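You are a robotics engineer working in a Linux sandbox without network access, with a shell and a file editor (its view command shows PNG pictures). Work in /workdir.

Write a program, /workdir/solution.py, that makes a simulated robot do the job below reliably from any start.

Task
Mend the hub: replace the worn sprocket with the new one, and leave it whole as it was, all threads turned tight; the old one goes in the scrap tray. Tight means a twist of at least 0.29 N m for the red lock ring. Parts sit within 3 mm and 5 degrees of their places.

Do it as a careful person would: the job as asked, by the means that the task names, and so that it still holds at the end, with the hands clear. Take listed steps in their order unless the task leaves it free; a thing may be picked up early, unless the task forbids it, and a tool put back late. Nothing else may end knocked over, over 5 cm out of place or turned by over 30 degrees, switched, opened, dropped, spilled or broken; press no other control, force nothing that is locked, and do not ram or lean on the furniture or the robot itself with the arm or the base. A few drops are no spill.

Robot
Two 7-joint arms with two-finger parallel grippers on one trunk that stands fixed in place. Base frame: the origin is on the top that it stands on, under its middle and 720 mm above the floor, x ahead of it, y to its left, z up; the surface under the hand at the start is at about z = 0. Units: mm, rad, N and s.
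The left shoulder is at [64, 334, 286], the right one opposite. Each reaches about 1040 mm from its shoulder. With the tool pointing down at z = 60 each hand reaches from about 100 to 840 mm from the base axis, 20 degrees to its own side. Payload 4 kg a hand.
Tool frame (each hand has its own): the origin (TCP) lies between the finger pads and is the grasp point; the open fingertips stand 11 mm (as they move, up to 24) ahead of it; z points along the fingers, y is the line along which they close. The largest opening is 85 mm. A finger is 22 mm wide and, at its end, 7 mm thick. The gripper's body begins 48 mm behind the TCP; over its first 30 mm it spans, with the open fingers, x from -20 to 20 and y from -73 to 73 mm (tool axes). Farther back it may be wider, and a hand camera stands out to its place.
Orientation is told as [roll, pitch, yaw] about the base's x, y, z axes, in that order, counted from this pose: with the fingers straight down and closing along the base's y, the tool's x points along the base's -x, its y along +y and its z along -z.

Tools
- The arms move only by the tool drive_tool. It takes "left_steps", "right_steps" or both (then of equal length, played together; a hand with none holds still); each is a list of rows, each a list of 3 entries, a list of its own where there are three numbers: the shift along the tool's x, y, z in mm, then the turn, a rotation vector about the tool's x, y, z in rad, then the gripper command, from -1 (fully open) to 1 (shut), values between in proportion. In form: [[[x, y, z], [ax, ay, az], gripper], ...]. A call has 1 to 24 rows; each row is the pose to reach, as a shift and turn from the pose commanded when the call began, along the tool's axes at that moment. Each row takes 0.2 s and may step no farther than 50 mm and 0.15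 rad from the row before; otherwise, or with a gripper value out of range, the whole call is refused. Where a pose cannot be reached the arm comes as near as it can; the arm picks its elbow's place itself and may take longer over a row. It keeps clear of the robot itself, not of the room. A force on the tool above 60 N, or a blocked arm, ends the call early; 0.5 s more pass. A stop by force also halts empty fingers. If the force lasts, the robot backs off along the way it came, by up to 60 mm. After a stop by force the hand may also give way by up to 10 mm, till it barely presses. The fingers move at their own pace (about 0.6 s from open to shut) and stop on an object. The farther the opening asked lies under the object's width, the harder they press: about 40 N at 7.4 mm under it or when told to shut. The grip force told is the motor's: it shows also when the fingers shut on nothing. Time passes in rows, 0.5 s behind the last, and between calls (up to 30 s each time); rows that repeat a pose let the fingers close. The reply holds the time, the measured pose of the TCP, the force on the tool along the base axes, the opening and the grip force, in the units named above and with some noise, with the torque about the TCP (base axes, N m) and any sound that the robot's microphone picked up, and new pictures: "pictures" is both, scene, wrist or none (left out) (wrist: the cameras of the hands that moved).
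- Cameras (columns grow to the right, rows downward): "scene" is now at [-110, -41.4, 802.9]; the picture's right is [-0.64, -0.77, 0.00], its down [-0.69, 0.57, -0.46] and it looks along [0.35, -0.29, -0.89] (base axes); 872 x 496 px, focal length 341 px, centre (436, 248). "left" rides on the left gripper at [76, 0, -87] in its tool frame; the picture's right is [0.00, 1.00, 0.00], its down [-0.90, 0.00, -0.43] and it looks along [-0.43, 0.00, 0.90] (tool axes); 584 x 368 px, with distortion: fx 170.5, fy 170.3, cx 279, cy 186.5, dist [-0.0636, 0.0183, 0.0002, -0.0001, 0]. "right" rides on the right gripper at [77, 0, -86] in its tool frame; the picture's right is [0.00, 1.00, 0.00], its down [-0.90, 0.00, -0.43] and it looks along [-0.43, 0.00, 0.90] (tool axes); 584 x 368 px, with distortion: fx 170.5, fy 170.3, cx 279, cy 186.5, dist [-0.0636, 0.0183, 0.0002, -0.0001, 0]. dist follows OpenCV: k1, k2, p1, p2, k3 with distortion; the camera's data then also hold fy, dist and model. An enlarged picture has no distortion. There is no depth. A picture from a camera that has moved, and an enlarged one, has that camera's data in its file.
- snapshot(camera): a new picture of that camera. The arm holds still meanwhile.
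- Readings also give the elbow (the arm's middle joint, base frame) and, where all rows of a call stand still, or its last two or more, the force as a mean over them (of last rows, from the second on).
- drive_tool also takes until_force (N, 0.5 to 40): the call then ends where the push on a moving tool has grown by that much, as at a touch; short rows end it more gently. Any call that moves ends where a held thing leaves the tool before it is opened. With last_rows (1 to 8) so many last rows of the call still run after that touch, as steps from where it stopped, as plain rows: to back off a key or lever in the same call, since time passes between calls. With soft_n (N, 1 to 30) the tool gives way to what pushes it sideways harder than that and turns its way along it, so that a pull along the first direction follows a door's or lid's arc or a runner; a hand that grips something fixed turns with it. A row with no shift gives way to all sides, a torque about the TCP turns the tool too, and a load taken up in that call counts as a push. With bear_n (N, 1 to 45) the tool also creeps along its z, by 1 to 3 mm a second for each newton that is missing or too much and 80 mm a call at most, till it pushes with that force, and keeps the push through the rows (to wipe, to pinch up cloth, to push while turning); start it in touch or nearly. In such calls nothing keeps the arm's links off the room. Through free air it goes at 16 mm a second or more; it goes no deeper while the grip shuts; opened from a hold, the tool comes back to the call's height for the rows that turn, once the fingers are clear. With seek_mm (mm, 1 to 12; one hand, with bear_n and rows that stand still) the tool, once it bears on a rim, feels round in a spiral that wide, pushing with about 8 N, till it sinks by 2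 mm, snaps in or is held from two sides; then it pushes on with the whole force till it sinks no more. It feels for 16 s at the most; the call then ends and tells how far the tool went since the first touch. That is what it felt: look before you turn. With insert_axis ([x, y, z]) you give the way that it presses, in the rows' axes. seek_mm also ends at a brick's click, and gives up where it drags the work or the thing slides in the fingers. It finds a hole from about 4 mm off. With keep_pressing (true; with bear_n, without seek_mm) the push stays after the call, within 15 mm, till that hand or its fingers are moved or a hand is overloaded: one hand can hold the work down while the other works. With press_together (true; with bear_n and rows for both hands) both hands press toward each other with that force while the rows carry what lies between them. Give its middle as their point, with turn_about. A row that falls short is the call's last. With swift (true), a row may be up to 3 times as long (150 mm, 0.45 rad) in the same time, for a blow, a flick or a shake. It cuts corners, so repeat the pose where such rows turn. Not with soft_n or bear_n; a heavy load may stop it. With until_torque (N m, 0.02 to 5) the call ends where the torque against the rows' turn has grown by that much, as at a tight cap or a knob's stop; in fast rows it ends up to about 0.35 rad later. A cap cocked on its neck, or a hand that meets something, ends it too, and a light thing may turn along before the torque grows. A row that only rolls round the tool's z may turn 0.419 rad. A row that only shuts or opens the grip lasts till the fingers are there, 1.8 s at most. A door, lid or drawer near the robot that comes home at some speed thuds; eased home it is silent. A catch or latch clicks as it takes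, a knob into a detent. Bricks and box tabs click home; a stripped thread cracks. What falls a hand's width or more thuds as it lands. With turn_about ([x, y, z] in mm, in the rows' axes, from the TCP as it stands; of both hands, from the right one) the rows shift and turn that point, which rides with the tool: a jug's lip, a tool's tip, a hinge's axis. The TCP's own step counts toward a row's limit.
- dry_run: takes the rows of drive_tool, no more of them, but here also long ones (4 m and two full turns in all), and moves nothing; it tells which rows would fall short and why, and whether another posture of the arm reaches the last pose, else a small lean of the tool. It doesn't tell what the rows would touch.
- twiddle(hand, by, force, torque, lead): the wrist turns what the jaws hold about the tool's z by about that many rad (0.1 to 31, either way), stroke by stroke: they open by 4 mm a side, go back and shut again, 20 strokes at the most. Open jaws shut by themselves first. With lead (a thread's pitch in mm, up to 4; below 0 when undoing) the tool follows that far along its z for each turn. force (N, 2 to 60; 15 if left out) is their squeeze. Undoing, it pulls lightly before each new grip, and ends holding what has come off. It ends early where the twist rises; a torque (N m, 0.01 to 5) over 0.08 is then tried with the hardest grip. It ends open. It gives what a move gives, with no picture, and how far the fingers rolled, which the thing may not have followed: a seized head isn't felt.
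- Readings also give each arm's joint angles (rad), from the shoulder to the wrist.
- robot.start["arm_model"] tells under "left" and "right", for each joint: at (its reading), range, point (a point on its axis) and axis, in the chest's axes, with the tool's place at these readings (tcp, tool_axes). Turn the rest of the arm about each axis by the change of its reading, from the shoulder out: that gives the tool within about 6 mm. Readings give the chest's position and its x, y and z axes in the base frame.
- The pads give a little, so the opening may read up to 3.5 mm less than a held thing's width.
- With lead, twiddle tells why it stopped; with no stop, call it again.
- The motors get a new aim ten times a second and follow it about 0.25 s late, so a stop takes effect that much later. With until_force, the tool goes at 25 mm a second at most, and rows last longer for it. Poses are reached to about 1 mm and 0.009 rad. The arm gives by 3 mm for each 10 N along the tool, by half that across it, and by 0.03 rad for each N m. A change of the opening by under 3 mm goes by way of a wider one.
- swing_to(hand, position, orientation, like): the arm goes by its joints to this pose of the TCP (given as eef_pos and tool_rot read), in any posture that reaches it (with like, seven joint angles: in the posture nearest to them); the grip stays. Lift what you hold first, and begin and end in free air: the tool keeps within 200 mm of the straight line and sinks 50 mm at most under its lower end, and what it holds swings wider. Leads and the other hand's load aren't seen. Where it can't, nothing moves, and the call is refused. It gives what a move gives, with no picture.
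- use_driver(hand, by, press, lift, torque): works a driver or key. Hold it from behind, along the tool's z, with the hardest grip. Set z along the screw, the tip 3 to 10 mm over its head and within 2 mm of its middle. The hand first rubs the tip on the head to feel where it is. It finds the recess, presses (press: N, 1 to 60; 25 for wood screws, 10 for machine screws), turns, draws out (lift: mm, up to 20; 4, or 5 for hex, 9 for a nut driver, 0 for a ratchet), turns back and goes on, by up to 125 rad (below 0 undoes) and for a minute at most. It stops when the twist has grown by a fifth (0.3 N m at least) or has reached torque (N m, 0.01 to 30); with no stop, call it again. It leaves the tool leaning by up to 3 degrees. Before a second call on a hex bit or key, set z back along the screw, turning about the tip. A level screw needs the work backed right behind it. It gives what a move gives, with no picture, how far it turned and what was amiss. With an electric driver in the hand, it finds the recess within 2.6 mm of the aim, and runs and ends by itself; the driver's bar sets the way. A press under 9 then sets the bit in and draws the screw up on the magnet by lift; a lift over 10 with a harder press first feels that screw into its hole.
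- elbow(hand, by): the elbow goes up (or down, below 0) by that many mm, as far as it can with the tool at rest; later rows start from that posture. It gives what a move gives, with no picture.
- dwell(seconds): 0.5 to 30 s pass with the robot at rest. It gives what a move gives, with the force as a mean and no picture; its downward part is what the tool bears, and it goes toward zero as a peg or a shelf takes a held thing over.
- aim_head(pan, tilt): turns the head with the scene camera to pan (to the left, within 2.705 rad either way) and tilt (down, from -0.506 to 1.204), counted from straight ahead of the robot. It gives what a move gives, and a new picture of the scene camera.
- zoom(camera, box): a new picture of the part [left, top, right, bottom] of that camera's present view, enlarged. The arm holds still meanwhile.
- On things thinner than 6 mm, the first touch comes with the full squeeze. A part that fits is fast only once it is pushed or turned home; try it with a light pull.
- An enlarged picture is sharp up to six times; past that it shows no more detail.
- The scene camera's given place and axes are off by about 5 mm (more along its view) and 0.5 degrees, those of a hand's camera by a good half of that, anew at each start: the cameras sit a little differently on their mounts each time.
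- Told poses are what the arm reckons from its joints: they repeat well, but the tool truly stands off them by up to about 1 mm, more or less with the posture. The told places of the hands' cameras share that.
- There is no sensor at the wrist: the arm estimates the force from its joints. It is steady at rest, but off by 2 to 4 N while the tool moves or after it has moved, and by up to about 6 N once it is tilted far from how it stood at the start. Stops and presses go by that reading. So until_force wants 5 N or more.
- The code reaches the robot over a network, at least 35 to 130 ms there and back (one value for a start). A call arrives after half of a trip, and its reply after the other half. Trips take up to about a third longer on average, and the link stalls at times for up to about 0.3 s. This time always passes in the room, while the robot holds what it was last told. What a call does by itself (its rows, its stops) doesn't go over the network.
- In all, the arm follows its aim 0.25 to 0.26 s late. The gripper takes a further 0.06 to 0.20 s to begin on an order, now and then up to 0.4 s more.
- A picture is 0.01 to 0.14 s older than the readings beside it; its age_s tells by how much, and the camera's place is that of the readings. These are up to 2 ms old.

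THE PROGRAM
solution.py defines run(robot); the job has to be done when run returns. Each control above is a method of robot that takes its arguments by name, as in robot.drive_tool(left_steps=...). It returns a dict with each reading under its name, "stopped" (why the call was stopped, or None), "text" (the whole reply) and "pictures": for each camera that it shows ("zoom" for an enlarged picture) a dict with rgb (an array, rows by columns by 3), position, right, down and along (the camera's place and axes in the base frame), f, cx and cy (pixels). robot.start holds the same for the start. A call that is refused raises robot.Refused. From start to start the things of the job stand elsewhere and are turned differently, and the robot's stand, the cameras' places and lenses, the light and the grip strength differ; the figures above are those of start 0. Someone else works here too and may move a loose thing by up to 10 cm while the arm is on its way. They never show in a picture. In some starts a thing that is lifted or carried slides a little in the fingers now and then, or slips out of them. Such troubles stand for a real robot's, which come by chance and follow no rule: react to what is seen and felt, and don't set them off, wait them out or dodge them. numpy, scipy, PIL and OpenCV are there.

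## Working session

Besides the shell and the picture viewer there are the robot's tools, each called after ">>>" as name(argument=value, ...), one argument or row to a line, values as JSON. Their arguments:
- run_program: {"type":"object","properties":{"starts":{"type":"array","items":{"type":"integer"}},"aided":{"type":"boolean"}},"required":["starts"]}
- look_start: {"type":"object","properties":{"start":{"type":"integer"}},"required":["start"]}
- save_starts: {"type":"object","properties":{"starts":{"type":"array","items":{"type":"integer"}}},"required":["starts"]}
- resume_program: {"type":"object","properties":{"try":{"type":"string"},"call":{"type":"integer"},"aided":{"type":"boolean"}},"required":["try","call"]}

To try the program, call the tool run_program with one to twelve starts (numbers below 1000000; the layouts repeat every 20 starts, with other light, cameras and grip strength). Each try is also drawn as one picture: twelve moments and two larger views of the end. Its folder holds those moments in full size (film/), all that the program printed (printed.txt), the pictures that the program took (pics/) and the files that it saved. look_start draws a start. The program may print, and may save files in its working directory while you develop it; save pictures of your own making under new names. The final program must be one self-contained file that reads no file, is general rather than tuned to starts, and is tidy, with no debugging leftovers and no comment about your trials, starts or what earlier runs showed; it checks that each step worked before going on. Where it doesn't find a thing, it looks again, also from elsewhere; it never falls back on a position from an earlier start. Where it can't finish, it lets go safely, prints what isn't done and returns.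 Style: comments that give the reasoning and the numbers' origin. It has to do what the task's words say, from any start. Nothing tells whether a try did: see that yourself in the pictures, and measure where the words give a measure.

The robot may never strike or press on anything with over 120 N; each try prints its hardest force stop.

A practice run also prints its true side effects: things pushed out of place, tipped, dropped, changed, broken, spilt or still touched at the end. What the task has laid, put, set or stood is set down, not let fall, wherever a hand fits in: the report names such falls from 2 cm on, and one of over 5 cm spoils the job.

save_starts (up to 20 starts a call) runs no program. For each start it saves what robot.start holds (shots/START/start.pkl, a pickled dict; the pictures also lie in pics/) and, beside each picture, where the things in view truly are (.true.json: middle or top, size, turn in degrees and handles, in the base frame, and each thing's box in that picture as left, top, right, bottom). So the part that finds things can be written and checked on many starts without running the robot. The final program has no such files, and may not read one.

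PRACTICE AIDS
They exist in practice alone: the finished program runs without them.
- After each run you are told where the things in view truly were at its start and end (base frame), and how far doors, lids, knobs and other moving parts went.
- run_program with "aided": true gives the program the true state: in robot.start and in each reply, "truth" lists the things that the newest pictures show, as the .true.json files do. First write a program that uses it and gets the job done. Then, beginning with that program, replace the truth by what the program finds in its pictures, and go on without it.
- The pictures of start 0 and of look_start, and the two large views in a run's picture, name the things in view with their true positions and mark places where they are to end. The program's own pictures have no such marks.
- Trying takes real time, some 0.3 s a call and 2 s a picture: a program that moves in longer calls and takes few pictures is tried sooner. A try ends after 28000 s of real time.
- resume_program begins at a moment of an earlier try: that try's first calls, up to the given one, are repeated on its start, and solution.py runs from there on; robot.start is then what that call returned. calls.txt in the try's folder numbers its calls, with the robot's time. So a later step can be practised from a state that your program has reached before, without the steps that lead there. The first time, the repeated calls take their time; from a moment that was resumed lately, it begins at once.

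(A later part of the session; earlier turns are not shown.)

```bash
cd /workdir; sed -n 480,930p solution.py
```

```text
        bare, bench = np.any([np.zeros_like(like), *patches], 0), hull(patches, like.shape)
        tall = np.zeros_like(bare)
        for patch in blobs(bench & view.inside(spots) & ~like & ~hidden, 100):
            tall |= hull([patch], like.shape)
        wall = hull(blobs(~bench & view.inside(spots) & ~hidden & (warmth > tint + 0.5), 400), like.shape)
        self.ranges = {name: ndimage.distance_transform_edt(~mask) * self.STEP if mask.any() else
                       np.full(mask.shape, self.HALF) for name, mask in
                       (("bare", ~bare), ("tall", tall), ("wall", wall))}

    def range(self, name, points):
        """The level distance from points to the nearest cell that is not bare, or is tall, or is wall."""
        index = np.rint((points[..., :2] - self.cells[0, 0, :2]) / self.STEP)
        index = np.clip(index, 0, len(self.cells) - 1).astype(int)
        return self.ranges[name][index[..., 0], index[..., 1]]

    def gap(self, balls):
        above = np.maximum(balls[..., 2] - self.TALL, 0)
        return np.minimum(np.hypot(self.range("tall", balls), above), self.range("wall", balls)) - balls[..., 3]


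# ---------------------------------------------------------------------------------------------- planning

# Heights of the parts' tops where they belong: the stack on the hub, the new sprocket on its rest, the tray.
ON_HUB = {WORN: 62.0, NEW: 62.0, GUARD: 71.0, RING: 87.0}
AXLE_TOP, AXLE_SHOULDER = 83.0, 81.0
ON_REST, TRAY_FLOOR = 23.0, 4.0
PITCH, THREAD = 1.5, 6.0    # of the ring's thread: its lead in one turn, and its length
STROKE = 4.4                # of the wrist's 6.1 rad of roll; the rest is room to spare
LEAN = math.radians(30)     # enough for a finger's corner to enter a hole; more is often out of reach
DEPTH = 5.2                 # of that corner under a plate's top: through the sheet and a little more
RING_HOLD = 9.0             # of the TCP over the ring's top: the fingertips stay 5 mm short of what it lies on
# A part that is this much too high has not gone home: the axle's shoulder holds the ring up by 4 mm, the pins
# hold the guard up by 8 and a sprocket by 12. The height of a sprocket in the hand reads up to 3 mm high.
SLACK = {RING: 3.0, GUARD: 4.5, WORN: 8.0, NEW: 8.0}
FLAT = 0.087                # the 5 degrees that a part may be off; its tilt is measured to about 2
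TOUCH = 8.0                 # N; the force reading is off by up to 4 N on the move
PROVEN_TWIST = 0.5          # N m: the 0.29 that is asked, and twice what a mean of three readings is off by
FIRM_TWIST = 0.65           # N m: sought for good measure; about what the pads can bear at a weak grip
DOWN = np.diag([-1.0, 1.0, -1.0])


def finger_reach(opening):
    """How far the fingertips stand ahead of the TCP: they swing on 57.5 mm links, 11 mm ahead when open."""
    return math.sqrt(57.5 ** 2 - (opening / 2 - 5.5) ** 2) - 33.0


def grip_width(part):
    """The opening that is read when the fingers hold the part."""
    return 55.0 if part is RING else part.hole_circle * math.sqrt(3) - 2 * part.hole


def free_width(part):
    """The opening at which the fingers pass the part by 5 mm a side, and still stand free in a plate's holes."""
    return grip_width(part) + 11.0


def grips(part):
    """The tool poses, in the part's frame, in which it can be gripped.

    The ring is taken from above by its rim.
    A plate is wider than the gripper opens. The hand leans, puts the lower corner of each
    finger into one of two big holes that lie 120 degrees apart, and squeezes the web between
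    them. That line passes close to the plate's middle, and the camera looks straight down on the bore.
    """
    if part is RING:
        return [level((0, 0), 0, n * SIXTH / 2) @ pose(RING_HOLD * UP, DOWN) for n in range(12)]
    axes = turn([0, -LEAN, 0]) @ turn(math.pi * UP) @ DOWN
    # The finger's section with the plate's top reaches farther ahead of the corner than behind it.
    corner = np.array([-part.hole_circle / 2 - 0.8 * DEPTH / math.tan(2 * LEAN), 0, -DEPTH])
    grip = pose(corner + axes @ [11.0, 0, -finger_reach(grip_width(part))], axes)
    return [level((0, 0), 0, n * SIXTH) @ grip for n in range(6)]


def hover(at):
    """The pose from which the hand comes down to this one: high enough to see a part and all around it."""
    return raised(at, max(160 - at[2, 3], 40))


def rolled(tool, angles):
    return np.array([tool @ nudge([0, 0, 0, 0, 0, angle]) for angle in angles])


def beside(points, posts):
    """The level distance from points (..., 2 or more) to each of some upright cylinders (x, y, radius, top)."""
    return np.linalg.norm(points[..., None, :2] - posts[:, :2], axis=-1) - posts[:, 2]


class Planner:
    """Knows where things are, and rates ways of the hands by their room to the joints' ends and to obstacles."""
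    SWIVELS = (0.0, 0.5, -0.5, 1.0, -1.0)

    def __init__(self):
        self.room = None
        self.hub = None         # the guard's pose as it was found on the hub
        self.at = {}            # the last seen pose of each part and of the tray
        self.joints = {}        # the posture of each arm while it waits
        self.failed = []        # (hand, tool pose) of what did not work
        self.bumps = []         # (x, y, radius, top) of what was felt where the bench seemed bare
        self.turner = None      # the hand that does best at turning the ring
        self.kept = None        # the place on the bench that is kept for the guard

    def on_hub(self, part):
        return apart(self.at[part], self.hub) < 8 and tilt_of(self.at[part]) < 0.25

    def posts(self, but=()):
        """Upright cylinders (x, y, radius, top) around the things on the bench."""
        plates = any(self.on_hub(part) for part in (WORN, NEW, GUARD) if part not in but)
        posts = [[*self.hub[:2, 3], 82.0 if plates else 45.0, AXLE_TOP], [*self.hub[:2, 3], 100.0, 22.0]]
        posts += [[*at[:2, 3], part.radius, at[2, 3] + part.radius * math.sin(tilt_of(at))]
                  for part, at in self.at.items() if part not in but]
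        return np.array(posts + self.bumps)

    def gaps(self, hand, joints):
        """An arm's least gaps along ways of joint angles (..., n, 7): to the things around, and to the robot."""
        other = HANDS[hand == "left"]
        balls, posts = arm_balls(hand, joints), self.posts()
        aside, above = np.maximum(beside(balls, posts), 0), np.maximum(balls[..., 2:3] - posts[:, 3], 0)
        over = np.hypot(aside, above).min(-1) - balls[..., 3]
        # The robot refuses ways that come near the resting arm or its fingers, so that arm counts 20 mm thicker.
        resting = np.vstack([arm_balls(other, self.joints[other]), [*forward(other, self.joints[other])[2], 50]])
        body = gap(balls, np.vstack([MAST_BALLS, COLUMN_BALLS[other], resting + [0, 0, 0, 20]]))
        # The parts' places are known to a few mm, so a third of the room will do there.
        return (np.minimum(self.room.gap(balls), over * 3).min((-1, -2)),
                np.minimum(body.min((-1, -2)), gap(balls[..., :13, :], COLUMN_BALLS[hand]).min((-1, -2))))

    def rate(self, hand, tools, swivel, flip):
        """The cost of ways of tool poses (..., n, 4, 4): 0 with room to spare, infinite where they don't go."""
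        joints = backward(hand, tools, swivel, flip)
        spare, (things, robot) = joint_room(joints), self.gaps(hand, joints)
        cost = (1 - np.minimum(spare / 0.4, 1)) ** 2 + 2 * (1 - np.minimum(np.minimum(things, robot) / 60, 1)) ** 2
        for failed_hand, tool in self.failed:
            if failed_hand == hand:
                same = (np.abs(tools - tool)[..., :3, :] < [0.25, 0.25, 0.25, 40]).all((-1, -2))
                cost = cost + 0.6 * same.any(-1)
        # The balls are wider than the robot, and the arm keeps clear of it by itself, so they may overlap a little.
        return np.where((spare > 0.02) & (things > 5) & (robot > -20), cost, np.inf)

    def route(self, hand, start, goal, tried):
        """The kind of the best route for the empty hand from over one posture to over another, and its postures.

        It crosses by the joints, as low as leaves room to spare, and is as unlike the tried kinds as may be.
        Detours lead through the arm's rest or ahead of its shoulder. A hand under the mast cannot rise first.
        """
        found, detours = [], ([], [self.joints[hand]], [np.array([0, 0, 0, 1.4, 0, math.pi - 1.4, start[6]])])
        for kind in itertools.product(range(3), (True, False), (160.0, 260.0, 360.0, 460.0)):
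            detour, rise, height = kind
            stations = [lifted(hand, start, height * rise), *detours[detour], lifted(hand, goal, height)]
            across = np.vstack([np.linspace(a, b, 24) for a, b in zip(stations, stations[1:])])
            fingers = np.insert(forward(hand, across)[2], 3, 50.0, axis=-1)
            things, robot = self.gaps(hand, across)
            things = min(things, self.room.gap(fingers).min(), 3 * (fingers[:, 2].min() - (120 if rise else 100)))
            if things > 0 and kind not in tried:
                likeness = sum(mine == its for other in tried for mine, its in zip(kind, other))
                cost = height / 200 + 5 * detour + 40 * (not rise) + 30 * likeness - min(things, robot + 20, 50)
                found.append((cost, kind, stations))
        if not found or len(tried) == 8:
            raise Trouble(f"the {hand} hand has no clear way")
        return min(found)[1:]

    def options(self, tools, handicaps):
        """All (cost, hand, number of the way, swivel, flip) for ways of tool poses, the cheapest first."""
        found = [(cost + 0.15 * abs(swivel) + 0.3 * (flip < 0) + handicap, hand, n, swivel, flip)
                 for hand, handicap in handicaps.items() for swivel in self.SWIVELS for flip in (1, -1)
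                 for n, cost in enumerate(self.rate(hand, tools, swivel, flip)) if cost < np.inf]
        return sorted(found)

    def risk(self, part, spot):
        """The mean cost of fetching a part back that has slipped, or been pushed, 90 mm off a spot."""
        tools = np.array([level(spot + 90 * out, part.height) @ grips(part) for out in around(8)])
        ways = np.stack([tools, raised(tools, 140)], -3)
        hands = [self.turner] if part is RING else HANDS
        costs = np.min([self.rate(hand, ways, swivel, 1) for hand in hands for swivel in self.SWIVELS[:3]], (0, 2))
        return 2 * np.minimum(costs, 2).mean()

    def spots(self, part):
        """Places to put a part by, on bare bench and away from the other things, with a cost each."""
        cells, posts = self.room.cells[::2, ::2].reshape(-1, 3), self.posts(but=[part])
        if part is RING and self.kept is not None and self.on_hub(GUARD):
            posts = np.vstack([posts, [*self.kept[:2, 3], GUARD.radius + 15, 0]])
        free = np.minimum(beside(cells, posts).min(1), self.room.range("bare", cells)) - max(part.radius, 42.0)
        costs = np.linalg.norm(cells[:, :2] - self.hub[:2, 3], axis=1) / 400 + (1 - np.minimum(free / 50, 1))
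        found = []
        for n in np.argsort(costs):
            if free[n] > 12 and all(math.dist(cells[n], cell) > 50 for cell, _ in found):
                found.append((cells[n], costs[n] + self.risk(part, cells[n])))
                if len(found) == 48:
                    break
        if not found:
            raise Trouble(f"there is no bare bench for the {part.name}")
        if part is GUARD and self.kept is None:     # it has the first choice, but should leave the ring a good place
            others = self.spots(RING)
            return [(cell, cost + min(its + 5 * (math.dist(cell, other) < 175) for other, its in others))
                    for cell, cost in found]
        return found

    def goals(self, part, place):
        """The poses in which a part may be put on the "hub", in the "tray" or on the "bench", and their costs."""
        if place == "hub":
            count = 12 if part is RING else 6
            top = ON_HUB[part] + THREAD * (part is RING)
            # Any sixth of a turn fits the pins; the guard goes back as it was if the arm allows it.
            return (np.array([level(self.hub[:2, 3], top, yaw_of(self.hub) + n * 2 * math.pi / count)
                              for n in range(count)]), 1.5 * (np.arange(count) > 0) * (part is GUARD))
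        if place == "tray":
            spots, costs = [self.at[TRAY][:3, 3]], [0.0]
        else:
            # A part that is put by has to go on to its place later, so the way there counts too.
            spots, costs = zip(*self.spots(part))
            home = level((self.at[TRAY] if part is WORN else self.hub)[:2, 3], 0)
            costs = np.minimum(self.carries(part, home, np.array([pose(spot) for spot in spots]))[1], 3) + costs
        top = part.height + TRAY_FLOOR * (place == "tray")
        return np.array([level(spot, top, n * SIXTH / 3) for spot in spots for n in range(18)]), np.repeat(costs, 18)

    def carries(self, part, start, goals):
        """Ways of a part from start to each goal and up again (goals, 15, 4, 4), and their costs.

        They run straight and level, and as low as the things on the way allow, so that a slip is a short fall.
        The last pose stands for the hand's way off, and back when it fetches the part again.
        """
        shares, posts = np.linspace(0, 1, 12), self.posts(but=[part])
        moves = goals[:, :2, 3] - start[:2, 3]
        turns = wrap(np.arctan2(goals[:, 1, 0], goals[:, 0, 0]) - yaw_of(start))
        xy = start[:2, 3] + shares[:, None] * moves[:, None]
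        near = beside(xy, posts) < part.radius + 25
        need = np.maximum((near * posts[:, 3]).max(-1), TRAY.height) + 15 + part.height
        spans = np.abs(shares - shares[:, None]) * np.linalg.norm(moves, axis=1)[:, None, None]
        ways = np.tile(np.eye(4), xy.shape[:2] + (1, 1))
        ways[..., :3, :3] = hinges(2, yaw_of(start) + np.outer(turns, shares))
        ways[..., :2, 3], ways[..., 2, 3] = xy, (need[:, None] - 1.5 * spans).max(-1)
        balls = np.insert(apply(ways, part.radius * around(10)), 3, 0.0, axis=-1)
        clear = np.minimum(self.room.gap(balls), gap(balls, np.vstack([MAST_BALLS, *COLUMN_BALLS.values()])))
        # Where the part lies and where it belongs there is room for it, however tight.
        clear = clear[:, 1:-1].min((1, 2))
        costs = np.where(clear > 5, (1 - np.minimum(clear / 40, 1)) ** 2 + 0.15 * np.abs(turns), np.inf)
        ends = np.array([[goal, hover(goal)] for goal in goals])
        return np.concatenate([np.tile(start, (len(goals), 1, 1, 1)), ways, ends], 1), costs

    def plan_take(self, part, place, handicaps):
        """The hand, grip, swivel and flip with which a part is best taken to a place, and its goal there; or None."""
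        start, holds = self.at[part], grips(part)
        goals, goal_costs = self.goals(part, place)
        ways, way_costs = self.carries(part, start, goals)
        tools = np.array([[start @ grip, hover(start @ grip)] for grip in holds])
        least, best = np.inf, None
        for cost, hand, n, swivel, flip in self.options(tools, handicaps)[:24 if place == "bench" else None]:
            if cost + goal_costs.min() < least:
                totals = cost + self.rate(hand, ways @ holds[n], swivel, flip) + goal_costs + way_costs
                if totals.min() < least:
                    least, best = totals.min(), (hand, holds[n], swivel, flip, goals[totals.argmin()])
        return best


# ------------------------------------------------------------------------------------- moving and looking

class Body(Planner):
    """Moves the hands and finds the parts."""

    def __init__(self, robot):
        super().__init__()
        self.robot, self.state = robot, dict(robot.start)
        self.hand = None                            # the one hand that is away from its rest
        self.opening = dict.fromkeys(HANDS, 85.0)   # as last asked
        self.aim = None                             # the working hand's pose as last asked; rows count from it
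        self.lenses = {camera: View(picture) for camera, picture in robot.start["pictures"].items()}
        self.riding = {hand: inverse(self.tool(hand)) @ self.lenses[hand].told for hand in HANDS}
        self.mounts = {}                            # of the cameras that have been calibrated

    def call(self, control, **arguments):
        try:
            reply = getattr(self.robot, control)(**arguments)
        except self.robot.Refused as refusal:
            raise Trouble(f"{control} was refused: {refusal}") from None
        self.state.update(reply)
        return reply

    def tool(self, hand=None):
        hand = hand or self.hand
        return pose(self.state[hand + "_eef_pos"],
                    Rotation.from_euler("xyz", self.state[hand + "_tool_rot"]).as_matrix() @ DOWN)

    def angles(self, hand=None):
        return np.array(self.state[(hand or self.hand) + "_joint angles"])

    def rows(self, moves, hand=None):
        """The argument of drive_tool for moves of six numbers each."""
        hand = hand or self.hand
        grip = 1 - 2 * self.opening[hand] / 85
        return {hand + "_steps": [[list(map(float, move[:3])), list(map(float, move[3:])), grip] for move in moves]}

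    def play(self, moves, **options):
        """Plays up to 24 moves; tells whether they were ended by the force asked."""
        stop = self.call("drive_tool", **self.rows(moves), **options)["stopped"]
        self.aim = self.aim @ nudge(moves[-1])
        miss = np.abs(six(inverse(self.tool()) @ self.aim))
        short = np.any(miss > [8, 8, 8, 0.06, 0.06, 0.06])
        if stop or short:
            self.aim = self.tool()
            if not (stop and options and "asked" in stop):
                raise Trouble(stop or "the arm falls short of a pose")
        return bool(stop)

    def drive(self, *tools, step=30.0, **options):
        """Moves the tool in straight lines through poses, by step mm a row; tells whether it touched."""
        way = [self.aim]
        for tool in tools:
            move = six(inverse(way[-1]) @ tool)
            # The turn keeps pace with the shift as for a point 350 mm from the TCP.
            count = math.ceil(max(np.linalg.norm(move[:3]), 350 * np.linalg.norm(move[3:]), 1e-3) / step)
            way += [way[-1] @ nudge(move * (n + 1) / count) for n in range(count)]
        return any(self.play([six(inverse(self.aim) @ tool) for tool in way[first:first + 24]], **options)
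                   for first in range(1, len(way), 24))

    def roll(self, angle, step=0.4, pitch=0.0):
        """Turns the tool about its z, by step a row, following a thread of that pitch."""
        count = math.ceil(abs(angle) / step)
        self.play(np.outer(np.arange(1, count + 1) * angle / count, [0, 0, pitch / (2 * math.pi), 0, 0, 1]))

    def set_fingers(self, opening):
        """Opens or shuts the hand and gives the width that it reads then."""
        self.opening[self.hand] = opening
        self.play(np.zeros((2, 6)))
        return self.state[self.hand + "_gripper_width"]

    def retract(self):
        """Draws both hands up and back to their shoulders, out of the head's view and each other's way."""
        rows = {}
        for hand in HANDS:
            tool = self.tool(hand)
            out = (tool[:3, 3] - SHOULDER[hand]) * [1, 1, 0]
            rest = SHOULDER[hand] * [1, 1, 0] + 260 * out / np.linalg.norm(out) + 480 * UP
            rows.update(self.rows(np.linspace(0, np.r_[apply(inverse(tool), rest), 0, 0, 0], 21)[1:], hand))
        self.call("drive_tool", **rows)
        self.joints = {hand: self.angles(hand) for hand in HANDS}

    def swing(self, joints):
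        position, axes = forward(self.hand, joints)[2:]
        stop = self.call("swing_to", hand=self.hand, position=position.tolist(), like=joints.tolist(),
                         orientation=Rotation.from_matrix(axes @ DOWN).as_euler("xyz").tolist())["stopped"]
        self.aim = self.tool()
        if stop:
            raise Trouble(stop)

    def travel(self, goal):
        """Brings the empty hand to a posture: straight up, across by the joints, and straight down."""
        tried = []
        while True:
            kind, stations = self.route(self.hand, self.angles(), goal, tried)
            with contextlib.suppress(Trouble):
                rise = forward(self.hand, stations[0])[2][2] - self.tool()[2, 3]
                if rise > 10:
                    self.drive(raised(self.aim, rise), step=40)
                for a, b in zip(stations, stations[1:]):
                    # In swings of up to 1.5 rad the arm keeps to the way that was checked.
                    for joints in np.linspace(a, b, math.ceil(np.abs(b - a)[:6].max() / 1.5 + 1e-6) + 1)[1:]:
                        self.swing(joints)
                break
            tried.append(kind)
        self.drive(pose(*forward(self.hand, goal)[2:]), step=40)

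    def use(self, hand):
        """Makes a hand, or none, the working one; the one that worked before goes to its rest."""
        if self.hand != hand:
            if self.hand:
                self.travel(self.joints[self.hand])
            self.hand, self.aim = hand, hand and self.tool(hand)

    def reach(self, hand, tool, swivel, flip):
        """Brings a hand to hover over a pose."""
        self.use(hand)
        try:
            self.travel(backward(hand, hover(tool)[None], swivel, flip)[0])
        except Trouble:
            self.failed.append((hand, tool))
            raise

    def snapshot(self, camera):
        picture = self.call("snapshot", camera=camera)["pictures"][camera]
        self.lenses[camera] = View(picture, self.mounts.get(camera, np.eye(4)))
        return self.lenses[camera]

    def zoom(self, camera, at, radius):
        """An enlarged picture of the disc of that radius about a pose."""
        lens, mount = copy.copy(self.lenses[camera]), self.mounts.get(camera, np.eye(4))
        if camera in HANDS:
            lens.pose = self.tool(camera) @ self.riding[camera] @ mount
        spots = lens.project(apply(at, radius * around(12)))
        half = np.clip((np.ptp(spots, axis=0) / lens.size).max(), 1 / 6, 1) * lens.size / 2
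        middle = np.clip((spots.min(0) + spots.max(0)) / 2, half, lens.size - half)
        box = np.r_[middle - half, middle + half].tolist()
        return View(self.call("zoom", camera=camera, box=box)["pictures"]["zoom"], mount)

    def in_tray(self, at):
        return TRAY in self.at and np.abs(apply(inverse(self.at[TRAY]), at[:3, 3])[:2]).max() < 90

    def tops(self, part, at):
        """The heights that a part's top can have where it lies flat."""
        if part is TRAY or apart(at, self.hub) > 8:
            return [part.height + TRAY_FLOOR * (part is not TRAY and self.in_tray(at))] + [ON_REST] * (part is NEW)
        return [ON_HUB[part]] + [ON_HUB[RING] + THREAD] * (part is RING)

    def measure(self, camera, part, guess):
        """The pose of a part that lies within 25 mm of a guess, or None if it is not seen there."""
        view, close = self.zoom(camera, guess, part.radius + 20), camera == self.hand
        found = recognise(view, part, [guess, *search(view, part, [guess], 25, 1.25 if close else 2.0)])
        if found is None:
            return None
        # Its direction is surer than its distance, so a part that lies flat is slid along the line of sight
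        # to its known height. From afar the distance is off by up to 20 mm.
        top = min(self.tops(part, found), key=lambda z: abs(z - found[2, 3])) if close else guess[2, 3]
        if tilt_of(found) < FLAT and abs(found[2, 3] - top) < (4.5 if close else 30):
            ray = found[:3, 3] - view.pose[:3, 3]
            found = level(found[:3, 3] + ray * (top - found[2, 3]) / ray[2], top, yaw_of(found))
        return aligned(found, guess, part) if found[2, 3] > part.height - 8 else None

    def sight(self, camera, part, planes, half):
        """Searches a new picture for a part on some planes, within half of their origins; None if in vain."""
        guesses = search(self.snapshot(camera), part, planes, half, 4.0 if part is TRAY else 2.5, count=4)
        return next((at for at in (self.measure(camera, part, guess) for guess in guesses) if at is not None), None)

    def nearby(self, part):
        """Planes about a part's last place, at the heights and slopes at which it can come to lie on the things."""
        xy = self.at[part][:2, 3]
        if part is TRAY:
            return [level(xy, TRAY.height)]
        slopes = np.vstack([np.zeros(3), 0.3 * around(8), 0.6 * around(12)])
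        return [level(xy, z) @ pose(axes=turn(slope)) for z in np.arange(part.height, 110, 19) for slope in slopes]

    def locate(self, part):
        """Measures a part with the working hand's camera, also if it was moved by up to 130 mm; gives how far."""
        old = self.at[part]
        found = self.measure(self.hand, part, old)
        if found is None:
            found = self.sight(self.hand, part, self.nearby(part), 130)
        if found is None:
            raise Lost(part)
        self.at[part] = aligned(found, old, part)
        return np.linalg.norm(apply(self.at[part], part.face) - apply(old, part.face), axis=1).max()

    def scan(self, part, tops):
        """Searches the whole bench for a part: with the head, from the resting hands, with the head turned aside."""
        pan, tilt = self.robot.start["head pan, tilt"]
        looks = [(camera, None) for camera in ("scene", *HANDS)] + [("scene", by) for by in (0, 0.5, -0.5, 1, -1)]
        for camera, aside in looks:
            if aside is not None:
                self.call("aim_head", pan=float(np.clip(pan + aside, -2.7, 2.7)), tilt=min(tilt, 1.2))
            found = self.sight(camera, part, [level((450, 0), top) for top in tops], 650)
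            if found is None and part in self.at:
                found = self.sight(camera, part, self.nearby(part), 130)
            if found is not None:
                self.at[part] = found
                return
```

```bash
cd /workdir; sed -n 930,1371p solution.py
```

```text
                return
        raise Trouble(f"the {part.name} is nowhere to be seen")

    def calibrate(self, hand, part):
        """Finds how a hand's camera sits on its mount, from three views of a plate that lies flat."""
        at = self.at[part]
        aims = [at @ pose(axes=axes) @ nudge([0, 0, -130, 0, 0, n * SIXTH / 2])
                for axes in [DOWN] + [grip[:3, :3] for grip in grips(part)] for n in range(12)]
        options = self.options(np.array([rolled(aim, np.linspace(0, 4, 9)) for aim in aims]), {hand: 0.0})
        if not options:
            raise Trouble(f"the {hand} hand cannot look at the {part.name}")
        _, _, n, swivel, flip = min(options, key=lambda option: option[0] + 0.2 * (option[2] >= 12))
        self.use(hand)
        self.travel(backward(hand, aims[n][None], swivel, flip)[0])
        self.locate(part)
        views = [self.zoom(hand, self.at[part], part.radius + 20)]
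        for _ in range(2):
            self.roll(2.0)
            views.append(self.zoom(hand, self.at[part], part.radius + 20))
        fits = [recognise(view, part, search(view, part, [self.at[part]], 20, 1.25)) for view in views]
        if all(found is not None for found in fits):
            mount, flat = fit_mount(views, part, fits, level(self.at[part][:2, 3], at[2, 3], yaw_of(self.at[part])))
            if np.linalg.norm(mount[:3, 3]) < 12:   # four times what a camera is said to be off by
                self.mounts[hand], self.at[part] = mount, flat
                return
        self.failed.append((hand, aims[n]))
        raise Trouble(f"the {hand} camera's views of the {part.name} disagree")


# ----------------------------------------------------------------------------------------------- the job

class Job(Body):
    """The steps of the repair."""

    def __init__(self, robot):
        super().__init__(robot)
        self.load = None    # the part in the working hand
        self.held = None    # its pose in the tool frame
        self.loose = False  # whether the ring has come off and not been screwed on since
        self.borne = 0.0    # the greatest twist that it has borne since then

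    def survey(self):
        """Finds the parts and the free room with the head, and then the hub's exact place with a hand."""
        self.scan(GUARD, [ON_HUB[GUARD]])
        view, self.hub = self.lenses["scene"], self.at[GUARD]
        self.at.update({part: raised(self.hub, ON_HUB[part] - ON_HUB[GUARD]) for part in (WORN, RING)})
        self.scan(NEW, [ON_REST])
        self.scan(TRAY, [TRAY.height])
        things = [[*self.at[part][:2, 3], z, radius]
                  for part, z, radius in ((GUARD, 40, 100), (NEW, 15, 80), (TRAY, 12, 130))]
        self.room = Room(view, self.hub, np.vstack([things, MAST_BALLS, *COLUMN_BALLS.values(),
                                                    *(arm_balls(hand, self.joints[hand]) for hand in HANDS)]))
        self.turner = self.choose(RING, self.stroke_ways(-1))[0]
        self.calibrate(self.turner, GUARD)
        # What the head was off by at the hub, it was off by everywhere.
        shift, self.hub = self.at[GUARD][:3, 3] - self.hub[:3, 3], self.at[GUARD]
        self.mounts["scene"] = inverse(view.told) @ pose(shift) @ view.pose
        self.room.cells += shift
        self.at.update({part: pose(shift) @ self.at[part] for part in (NEW, TRAY)})
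        self.at.update({part: raised(self.hub, ON_HUB[part] - ON_HUB[GUARD]) for part in (WORN, RING)})
        # The guard needs more room than the ring, so it has the first choice of a place.
        plan = self.plan_take(GUARD, "bench", self.handicaps())
        if plan is None:
            raise Trouble("there is no room on the bench for the chain guard")
        self.kept = plan[-1]

    def handicaps(self):
        """A change of hands costs time, more so with a camera to calibrate; but a hand that fails gives way."""
        return {hand: 0.3 * (hand != self.hand) + 0.4 * (hand not in self.mounts)
                + 0.25 * sum(failed == hand for failed, _ in self.failed) for hand in HANDS}

    def prepare(self, hand, part):
        """Calibrates a hand's camera before its first use, on the guard if the hand gets there."""
        if hand not in self.mounts:
            try:
                self.calibrate(hand, GUARD)
            except Trouble:
                self.calibrate(hand, GUARD if part is RING else part)

    def choose(self, part, ways):
        """The hand, number of the way, swivel and flip that do best for one of some ways of tool poses."""
        options = self.options(ways, self.handicaps())
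        if not options:
            raise Trouble(f"no hand gets at the {part.name}")
        return options[0][1:]

    def begin(self, part, ways):
        """Brings an open hand over the start of the best of some ways of tool poses, and gives that way."""
        hand, n, swivel, flip = self.choose(part, ways)
        self.prepare(hand, part)
        self.reach(hand, ways[n, 0], swivel, flip)
        self.set_fingers(free_width(part))
        return ways[n]

    def look_again(self, part):
        """Someone may move a part while the arm is on its way; gives the shift if the plan still does for it."""
        old = self.at[part]
        if self.locate(part) > 30:
            raise Trouble(f"the {part.name} has been moved")
        return pose((self.at[part][:3, 3] - old[:3, 3]) * [1, 1, 0])

    # ---- taking and putting

    def grasp(self, part, tool, opening):
        """Lowers the open fingers from just above a pose to it, and shuts them on the part."""
        corners = apply(tool, np.array([[x, 0, finger_reach(grip_width(part))] for x in (-11, 11)]))
        tool = raised(tool, max(-corners[:, 2].min(), 0))       # a thin part lies flat on the bench
        self.drive(raised(tool, 14 if part is RING else 7), step=15)
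        if self.drive(tool, step=3.5, until_force=TOUCH) and self.tool()[2, 3] > tool[2, 3] + 2:
            raise Trouble(f"the fingers came down on top of the {part.name}")
        self.squeeze(part, opening)

    def squeeze(self, part, opening):
        width = self.set_fingers(opening)
        if abs(width - grip_width(part)) > 4:
            raise Trouble(f"the fingers missed the {part.name}")

    def take(self, part, place):
        """Grips a part so that it can be brought to its place."""
        if part is RING and self.on_hub(RING):
            self.unscrew()
        else:
            # Where no grip will do for the whole way, the part is first put by, and taken anew from there.
            plan = self.plan_take(part, place, self.handicaps()) or self.plan_take(part, "bench", self.handicaps())
            if plan is None:
                self.drag(part)
                raise Trouble(f"no hand could grip the {part.name} where it lay")
            hand, grip, swivel, flip, _ = plan
            self.prepare(hand, part)
            self.reach(hand, self.at[part] @ grip, swivel, flip)
            self.set_fingers(free_width(part))
            self.look_again(part)
            self.drive(raised(self.at[part] @ grip, 30))
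            self.look_again(part)
            self.grasp(part, self.at[part] @ grip, 0.0)
        self.load, self.held = part, inverse(self.tool()) @ self.at[part]

    def carry(self, *poses, **options):
        """Moves the load through poses; tells whether it touched something."""
        try:
            return self.drive(*(at @ inverse(self.held) for at in poses), **options)
        finally:
            self.at[self.load] = self.tool() @ self.held

    def holding(self):
        return self.state[self.hand + "_gripper_width"] > grip_width(self.load) - 6

    def check_load(self):
        """Measures how the load sits in the fingers, as it may have slid."""
        part, expected = self.load, self.tool() @ self.held
        view = self.zoom(self.hand, expected, part.radius + 10)
        # It can slide across the line between the fingers, and tip about that line.
        tipped = [self.tool() @ nudge([0, 0, 12, 0, angle, 0]) @ pose(-12 * UP) @ self.held
                  for angle in np.linspace(-0.45, 0.45, 7)]
        found = recognise(view, part, [expected, *search(view, part, tipped, 15, 1.25, count=2)])
        if found is None or not self.holding():
            raise Trouble(f"the {part.name} is not seen in the fingers")
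        self.at[part] = aligned(found, expected, part)
        self.held = inverse(self.tool()) @ self.at[part]

    def choose_way(self, place):
        """The poses of the load on its best way to a place, of those that the arm says it can follow."""
        goals, goal_costs = self.goals(self.load, place)
        ways, way_costs = self.carries(self.load, self.at[self.load], goals)
        tools, joints = ways @ inverse(self.held), self.angles()
        # The arm shifts its elbow as it needs to, but not far: the present swivel and half of it are rated.
        arm_costs = [self.rate(self.hand, tools[:, 2:], share * joints[2], np.sign(joints[5])) for share in (1, 0.5, 0)]
        costs = goal_costs + way_costs + np.min(arm_costs, 0)
        for n in np.argsort(costs)[:8]:
            if costs[n] < np.inf:
                rows = self.rows([six(inverse(self.aim) @ tool) for tool in tools[n, 1:-1]])
                if self.hand + " hand would fall short" not in self.call("dry_run", **rows):
                    return ways[n, :-1]
        raise Trouble(f"the {self.load.name} cannot be brought to the {place} in this grip")

    def aim_at_hub(self, goal):
        """Corrects a goal on the hub by a look from where the load was seen, so that the camera's errors cancel."""
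        mark, at = (GUARD, self.hub) if self.load is RING else (AXLE, level(self.hub[:2, 3], AXLE_SHOULDER))
        found, share = fit(self.zoom(self.hand, at, mark.radius + 12), mark, at, SLIDE)
        return level(found[:2, 3], goal[2, 3], yaw_of(goal)) if share > SEEN and apart(found, at) < 4 else goal

    def put(self, place):
        """Carries the load to a place and lowers it till it touches; lets go only where it then sits right."""
        part = self.load
        # The pins leave a plate 2.6 degrees of play either way, so later tries turn it by about that.
        for twist in (0.0, 0.0, 0.03, -0.03, 0.0):
            way = self.choose_way(place)
            if self.carry(way[1], step=5, until_force=25):
                raise Trouble(f"the {part.name} does not come free")
            self.check_load()
            self.carry(*way[2:-1], step=22)
            self.check_load()
            goal = way[-1] @ level((0, 0), 0, twist)
            if place == "hub":
                goal = self.aim_at_hub(goal)
            elif place == "tray":
                if self.locate(TRAY) > 15:
                    continue
                goal = level(self.at[TRAY][:2, 3], goal[2, 3], yaw_of(goal))
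            clear = AXLE_TOP + 4 if place == "hub" else TRAY.height + 5
            self.carry(level(goal[:2, 3], clear + part.height, yaw_of(goal)), step=15)
            # The arm gives by 3 mm for 10 N, so the aim lies that much deeper than the seat.
            self.carry(raised(goal, -3.0), step=2.5, until_force=TOUCH)
            if self.at[part][2, 3] < goal[2, 3] + SLACK[part]:
                self.at[part] = goal
                return self.release()
            if place == "bench":
                self.bumps.append([*goal[:2, 3], part.radius, TRAY.height])
        raise Trouble(f"the {part.name} does not go down at the {place}")

    def release(self):
        part, self.load = self.load, None
        self.set_fingers(free_width(part))
        self.drive(raised(self.aim, 18), step=6)
        self.drive(raised(self.aim, 45))

    def lies_at(self, part, place):
        """Tells whether a part, as last seen, lies flat at its place on the "hub", in the "tray" or on the "bench"."""
        at = self.at[part]
        if tilt_of(at) > FLAT:
            return False
        if place == "hub":
            low, high = ON_HUB[part] - 4, ON_HUB[part] + (THREAD + 3 if part is RING else 1)
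            return self.on_hub(part) and low < at[2, 3] < high
        if place == "tray":
            return self.in_tray(at) and at[2, 3] < part.height + TRAY_FLOOR + SLACK[part]
        # A part that slipped may have come to lie in the tray, on another part or under the hub's rim.
        return not self.in_tray(at) and at[2, 3] < part.height + 5 and apart(at, self.hub) > part.radius + 90

    def move(self, part, place):
        """Brings a part to the "hub", the "tray" or the "bench", and sees that it lies there."""
        if not self.lies_at(part, place):
            self.take(part, place)
            self.put(place)
            self.locate(part)
            if not self.lies_at(part, place):
                raise Trouble(f"the {part.name} does not lie right at the {place}")

    # ---- the thread

    def stroke_ways(self, sense):
        """The ways of the tool for a stroke on the ring; sense is 1 to tighten, -1 to undo."""
        ring = level(self.hub[:2, 3], self.at[RING][2, 3], yaw_of(self.hub))
        return np.array([rolled(ring @ grip, np.linspace(0, sense * STROKE, 9)) for grip in grips(RING)])

    def strokes(self, sense, count):
        """Before each of so many strokes, sets the open fingers around the ring with the wrist wound back."""
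        first = self.begin(RING, self.stroke_ways(sense))[0]
        self.drive(raised(first, 40))
        # The guard is bigger than the ring and so tells the axle's place better, as this hand reckons it.
        self.locate(GUARD)
        if not self.lies_at(GUARD, "hub"):
            raise Trouble("the chain guard does not sit on the hub")
        first[:2, 3] = self.at[GUARD][:2, 3]
        for n in range(count):
            first[2, 3] = self.at[RING][2, 3] + RING_HOLD
            if n == 0:
                self.drive(raised(first, 16), step=15)
                if self.drive(first, step=4, until_force=TOUCH):
                    raise Trouble("the fingers came down on top of the lock ring")
            else:
                self.set_fingers(free_width(RING))
                self.roll(-self.rolled_since(first, sense))
                self.drive(first)
            yield n

    def rolled_since(self, first, sense):
        """The tool's roll from a pose, which lies between a little under 0 and a stroke in that sense."""
        return sense * (wrap(sense * yaw_of(inverse(first) @ self.aim) - STROKE / 2) + STROKE / 2)

    def follow(self, angle):
        """Books a turn of the ring, which goes down as it is tightened."""
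        top = np.clip(self.at[RING][2, 3] - angle * PITCH / (2 * math.pi), ON_HUB[RING], ON_HUB[RING] + THREAD)
        self.at[RING] = level(self.hub[:2, 3], top)

    def unscrew(self):
        """Undoes the ring till a light pull lifts it, and ends holding it."""
        for _ in self.strokes(-1, 12):
            self.squeeze(RING, 0.0)
            self.roll(-STROKE, pitch=PITCH)
            self.follow(-STROKE)
            if self.at[RING][2, 3] > ON_HUB[RING] + THREAD - 0.5:
                low = self.aim
                if not self.drive(raised(low, 7), step=2, until_force=TOUCH + 2):
                    self.at[RING], self.loose = raised(self.at[RING], self.tool()[2, 3] - low[2, 3]), True
                    return
                self.drive(low)
        raise Trouble("the lock ring does not come off")

    def twist(self):
        """Turns on by a small step and reads the torque against that; a reading is off by about 0.1 N m."""
        self.roll(0.025)
        return self.state[self.hand + "_wrist_torque"][2]

    def prove(self):
        """Turns the ring on in small steps with the hardest grip, and notes the greatest twist that it bore.

        What the open fingers read is the reading's offset. The pads slip early on the corners of the ring's
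        twelve flats, so the steps go on till they have passed a whole flat (0.52 rad) and some more.
        """
        offset = np.mean([self.twist() for _ in range(4)])
        self.squeeze(RING, 0.0)
        twists = [0.0, 0.0]
        while len(twists) < 34 and self.borne < FIRM_TWIST:
            twists.append(self.twist() - offset)
            self.borne = max(self.borne, np.mean(twists[-3:]))

    def tighten(self):
        """Screws the ring home and ends open. Six strokes take it there unless the pads slip."""
        self.borne = 0.0
        for _ in self.strokes(1, 10):
            start, self.loose = self.aim, False
            if self.at[RING][2, 3] < ON_HUB[RING] + 0.1:
                self.prove()
                if self.borne >= PROVEN_TWIST:
                    break
                self.set_fingers(free_width(RING))
            # Asked 4 mm under the ring's width, the pads press lightly, and slip at the seat before they do harm.
            self.squeeze(RING, grip_width(RING) - 4)
            self.roll(STROKE - self.rolled_since(start, 1), 0.3, PITCH)
            self.follow(STROKE)
        self.set_fingers(free_width(RING))

    def turn_over(self):
        """Turns the ring over on the bench in two quarter turns; between them it stands on its edge."""
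        self.move(RING, "bench")
        lying, standing, free = RING.height / 2, RING.radius, RING.radius + 20
        # The hand swings about the ring's middle, and leans less to the side of its camera. It holds the ring
        # with the fingers' lower corners, so that they stay off the bench.
        swings = np.array([pose(z * UP, turn([0, math.radians(lean), 0]) @ DOWN) @ pose((aside, 0, -17))
                           for aside, start, end in ((6, lying, standing), (-6, standing, lying))
                           for z, lean in ((start, 50), (free, 50), (free, 5), (free, -40), (end, -40))])
        way = self.begin(RING, np.array([level(self.at[RING][:2, 3], 0, n * SIXTH / 2) @ swings for n in range(12)]))
        self.drive(way[1])
        for first, *aloft, last in np.split(self.look_again(RING) @ way, 2):
            # The open fingers stay beside the standing ring, so it cannot fall over while the hand swings back.
            self.drive(raised(first, 5), step=20)
            self.drive(first, step=2.5, until_force=TOUCH)
            self.squeeze(RING, 0.0)
            self.drive(*aloft, step=20)
            self.drive(raised(last, -2), step=2.5, until_force=TOUCH)
            self.set_fingers(free_width(RING))
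        self.drive(raised(self.aim, 45), step=10)

    def fit_ring(self):
        """Sets the ring on and tightens it; one that does not take, or jams above its seat, comes off again."""
        self.move(RING, "hub")
        # Right side up it rests on its thread. Upside down, as a slip may leave it, it sinks straight to its seat.
        if self.loose and self.at[RING][2, 3] < ON_HUB[RING] + THREAD / 2:
            self.turn_over()
            raise Trouble("the lock ring was upside down")
        self.tighten()
        self.drive(raised(self.aim, 40))
        self.locate(RING)
        if self.borne < PROVEN_TWIST or self.at[RING][2, 3] > ON_HUB[RING] + THREAD / 2:
            self.move(RING, "bench")
            raise Trouble("the lock ring does not go tight on its seat")

    # ---- when something goes wrong

    def let_go(self):
        """Frees the hand without a fall: what it holds is set down on the bench, or at worst right below."""
        if self.hand is None:
            return
        self.failed.append((self.hand, self.tool()))
        if self.load and self.holding():
            with contextlib.suppress(Trouble):
                self.put("bench")
        if self.load and self.holding():
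            with contextlib.suppress(Trouble):
                self.carry(raised(self.at[self.load], -self.at[self.load][2, 3]), step=4, until_force=TOUCH)
        # Fingers that may stand in a plate's holes must not open wider than these.
        self.load = None
        self.set_fingers(max(self.opening[self.hand], free_width(WORN)))
        self.drive(raised(self.aim, max(160 - self.aim[2, 3], 0)), step=10, until_force=25)

    def drag(self, part):
        """Slides a part that has slipped into a tight place toward bare bench, with the shut fingers in its bore."""
        at = self.at[part]
        if at[2, 3] > ON_HUB[WORN] - 10 or self.in_tray(at):
            raise Trouble(f"no hand gets at the {part.name}")
        start = at[:3, 3] * [1, 1, 0]
        pulls = np.array([80 * (spot - start) / np.linalg.norm(spot - start + 1e-3) for spot, _ in self.spots(part)])
        # The best pull gains the most room, and draws a part that leans on something downhill.
        room = np.minimum(beside(start + pulls, self.posts(but=[part])).min(1), self.room.range("tall", start + pulls))
        pull = pulls[np.argmax(room + 2 * pulls @ at[:3, 2])]
        hook = start + (max(at[2, 3] - part.height - 4, 0) + finger_reach(0.0)) * UP
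        way = self.begin(part, np.array([[pose(hook + shift, turn(n * SIXTH / 2 * UP) @ DOWN)
                                          for shift in (0, pull, 130 * UP)] for n in range(12)]))
        first = self.look_again(part) @ way[0]
        self.set_fingers(0.0)
        self.drive(raised(first, part.height + 15))
        self.drive(raised(first, -3.0), step=3, until_force=TOUCH)
        self.drive(raised(self.tool(), 1.5))
        self.drive(pose(pull) @ self.aim, step=5, until_force=2 * TOUCH)
        self.at[part] = pose((self.tool()[:3, 3] - first[:3, 3]) * [1, 1, 0]) @ self.at[part]
        self.drive(raised(self.aim, 60), step=10)

    def find_again(self, part):
        """Looks for a part from where the hand is; else, and after each third failure, with the head."""
        if self.hand in self.mounts and apart(self.tool(), self.at[part]) < 200 and len(self.failed) % 3:
            for rise in (0, 90):
                with contextlib.suppress(Trouble):
                    self.drive(raised(self.aim, rise))
                    return self.locate(part)
        with contextlib.suppress(Trouble):
            self.use(None)
        self.scan(part, {part.height, ON_HUB.get(part, part.height)} | ({ON_REST} if part is NEW else set()))

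    def insist(self, step, part, *arguments):
        """Does a step; after a mishap it frees the hand, finds the part anew and tries again."""
        self.failed = []
        for tries_left in reversed(range(7)):
            try:
                return step(*arguments)
            except Trouble as trouble:
                with contextlib.suppress(Trouble):
                    self.let_go()
                if not tries_left:
                    raise
                lost = trouble.part if isinstance(trouble, Lost) else None
                for thing in dict.fromkeys([lost, part]):
                    if thing and self.room:
                        self.find_again(thing)


def run(robot):
    job = Job(robot)
    steps = [("find the parts", job.survey, None)]
    steps += [(f"bring the {part.name} to the {place}", job.move, part, part, place) for part, place in
              ((RING, "bench"), (GUARD, "bench"), (WORN, "tray"), (NEW, "hub"), (GUARD, "hub"))]
    steps += [("screw the lock ring on tight", job.fit_ring, RING)]
    try:
        job.retract()
        while steps:
            job.insist(*steps[0][1:])
            steps.pop(0)
        print(f"The hub is mended; its lock ring bore a twist of {job.borne:.2f} N m.")
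    except Trouble as trouble:
        print(f"Stopped: {trouble}. Not done: {'; '.join(step[0] for step in steps)}.")
    with contextlib.suppress(Trouble):
        job.use(None)
```

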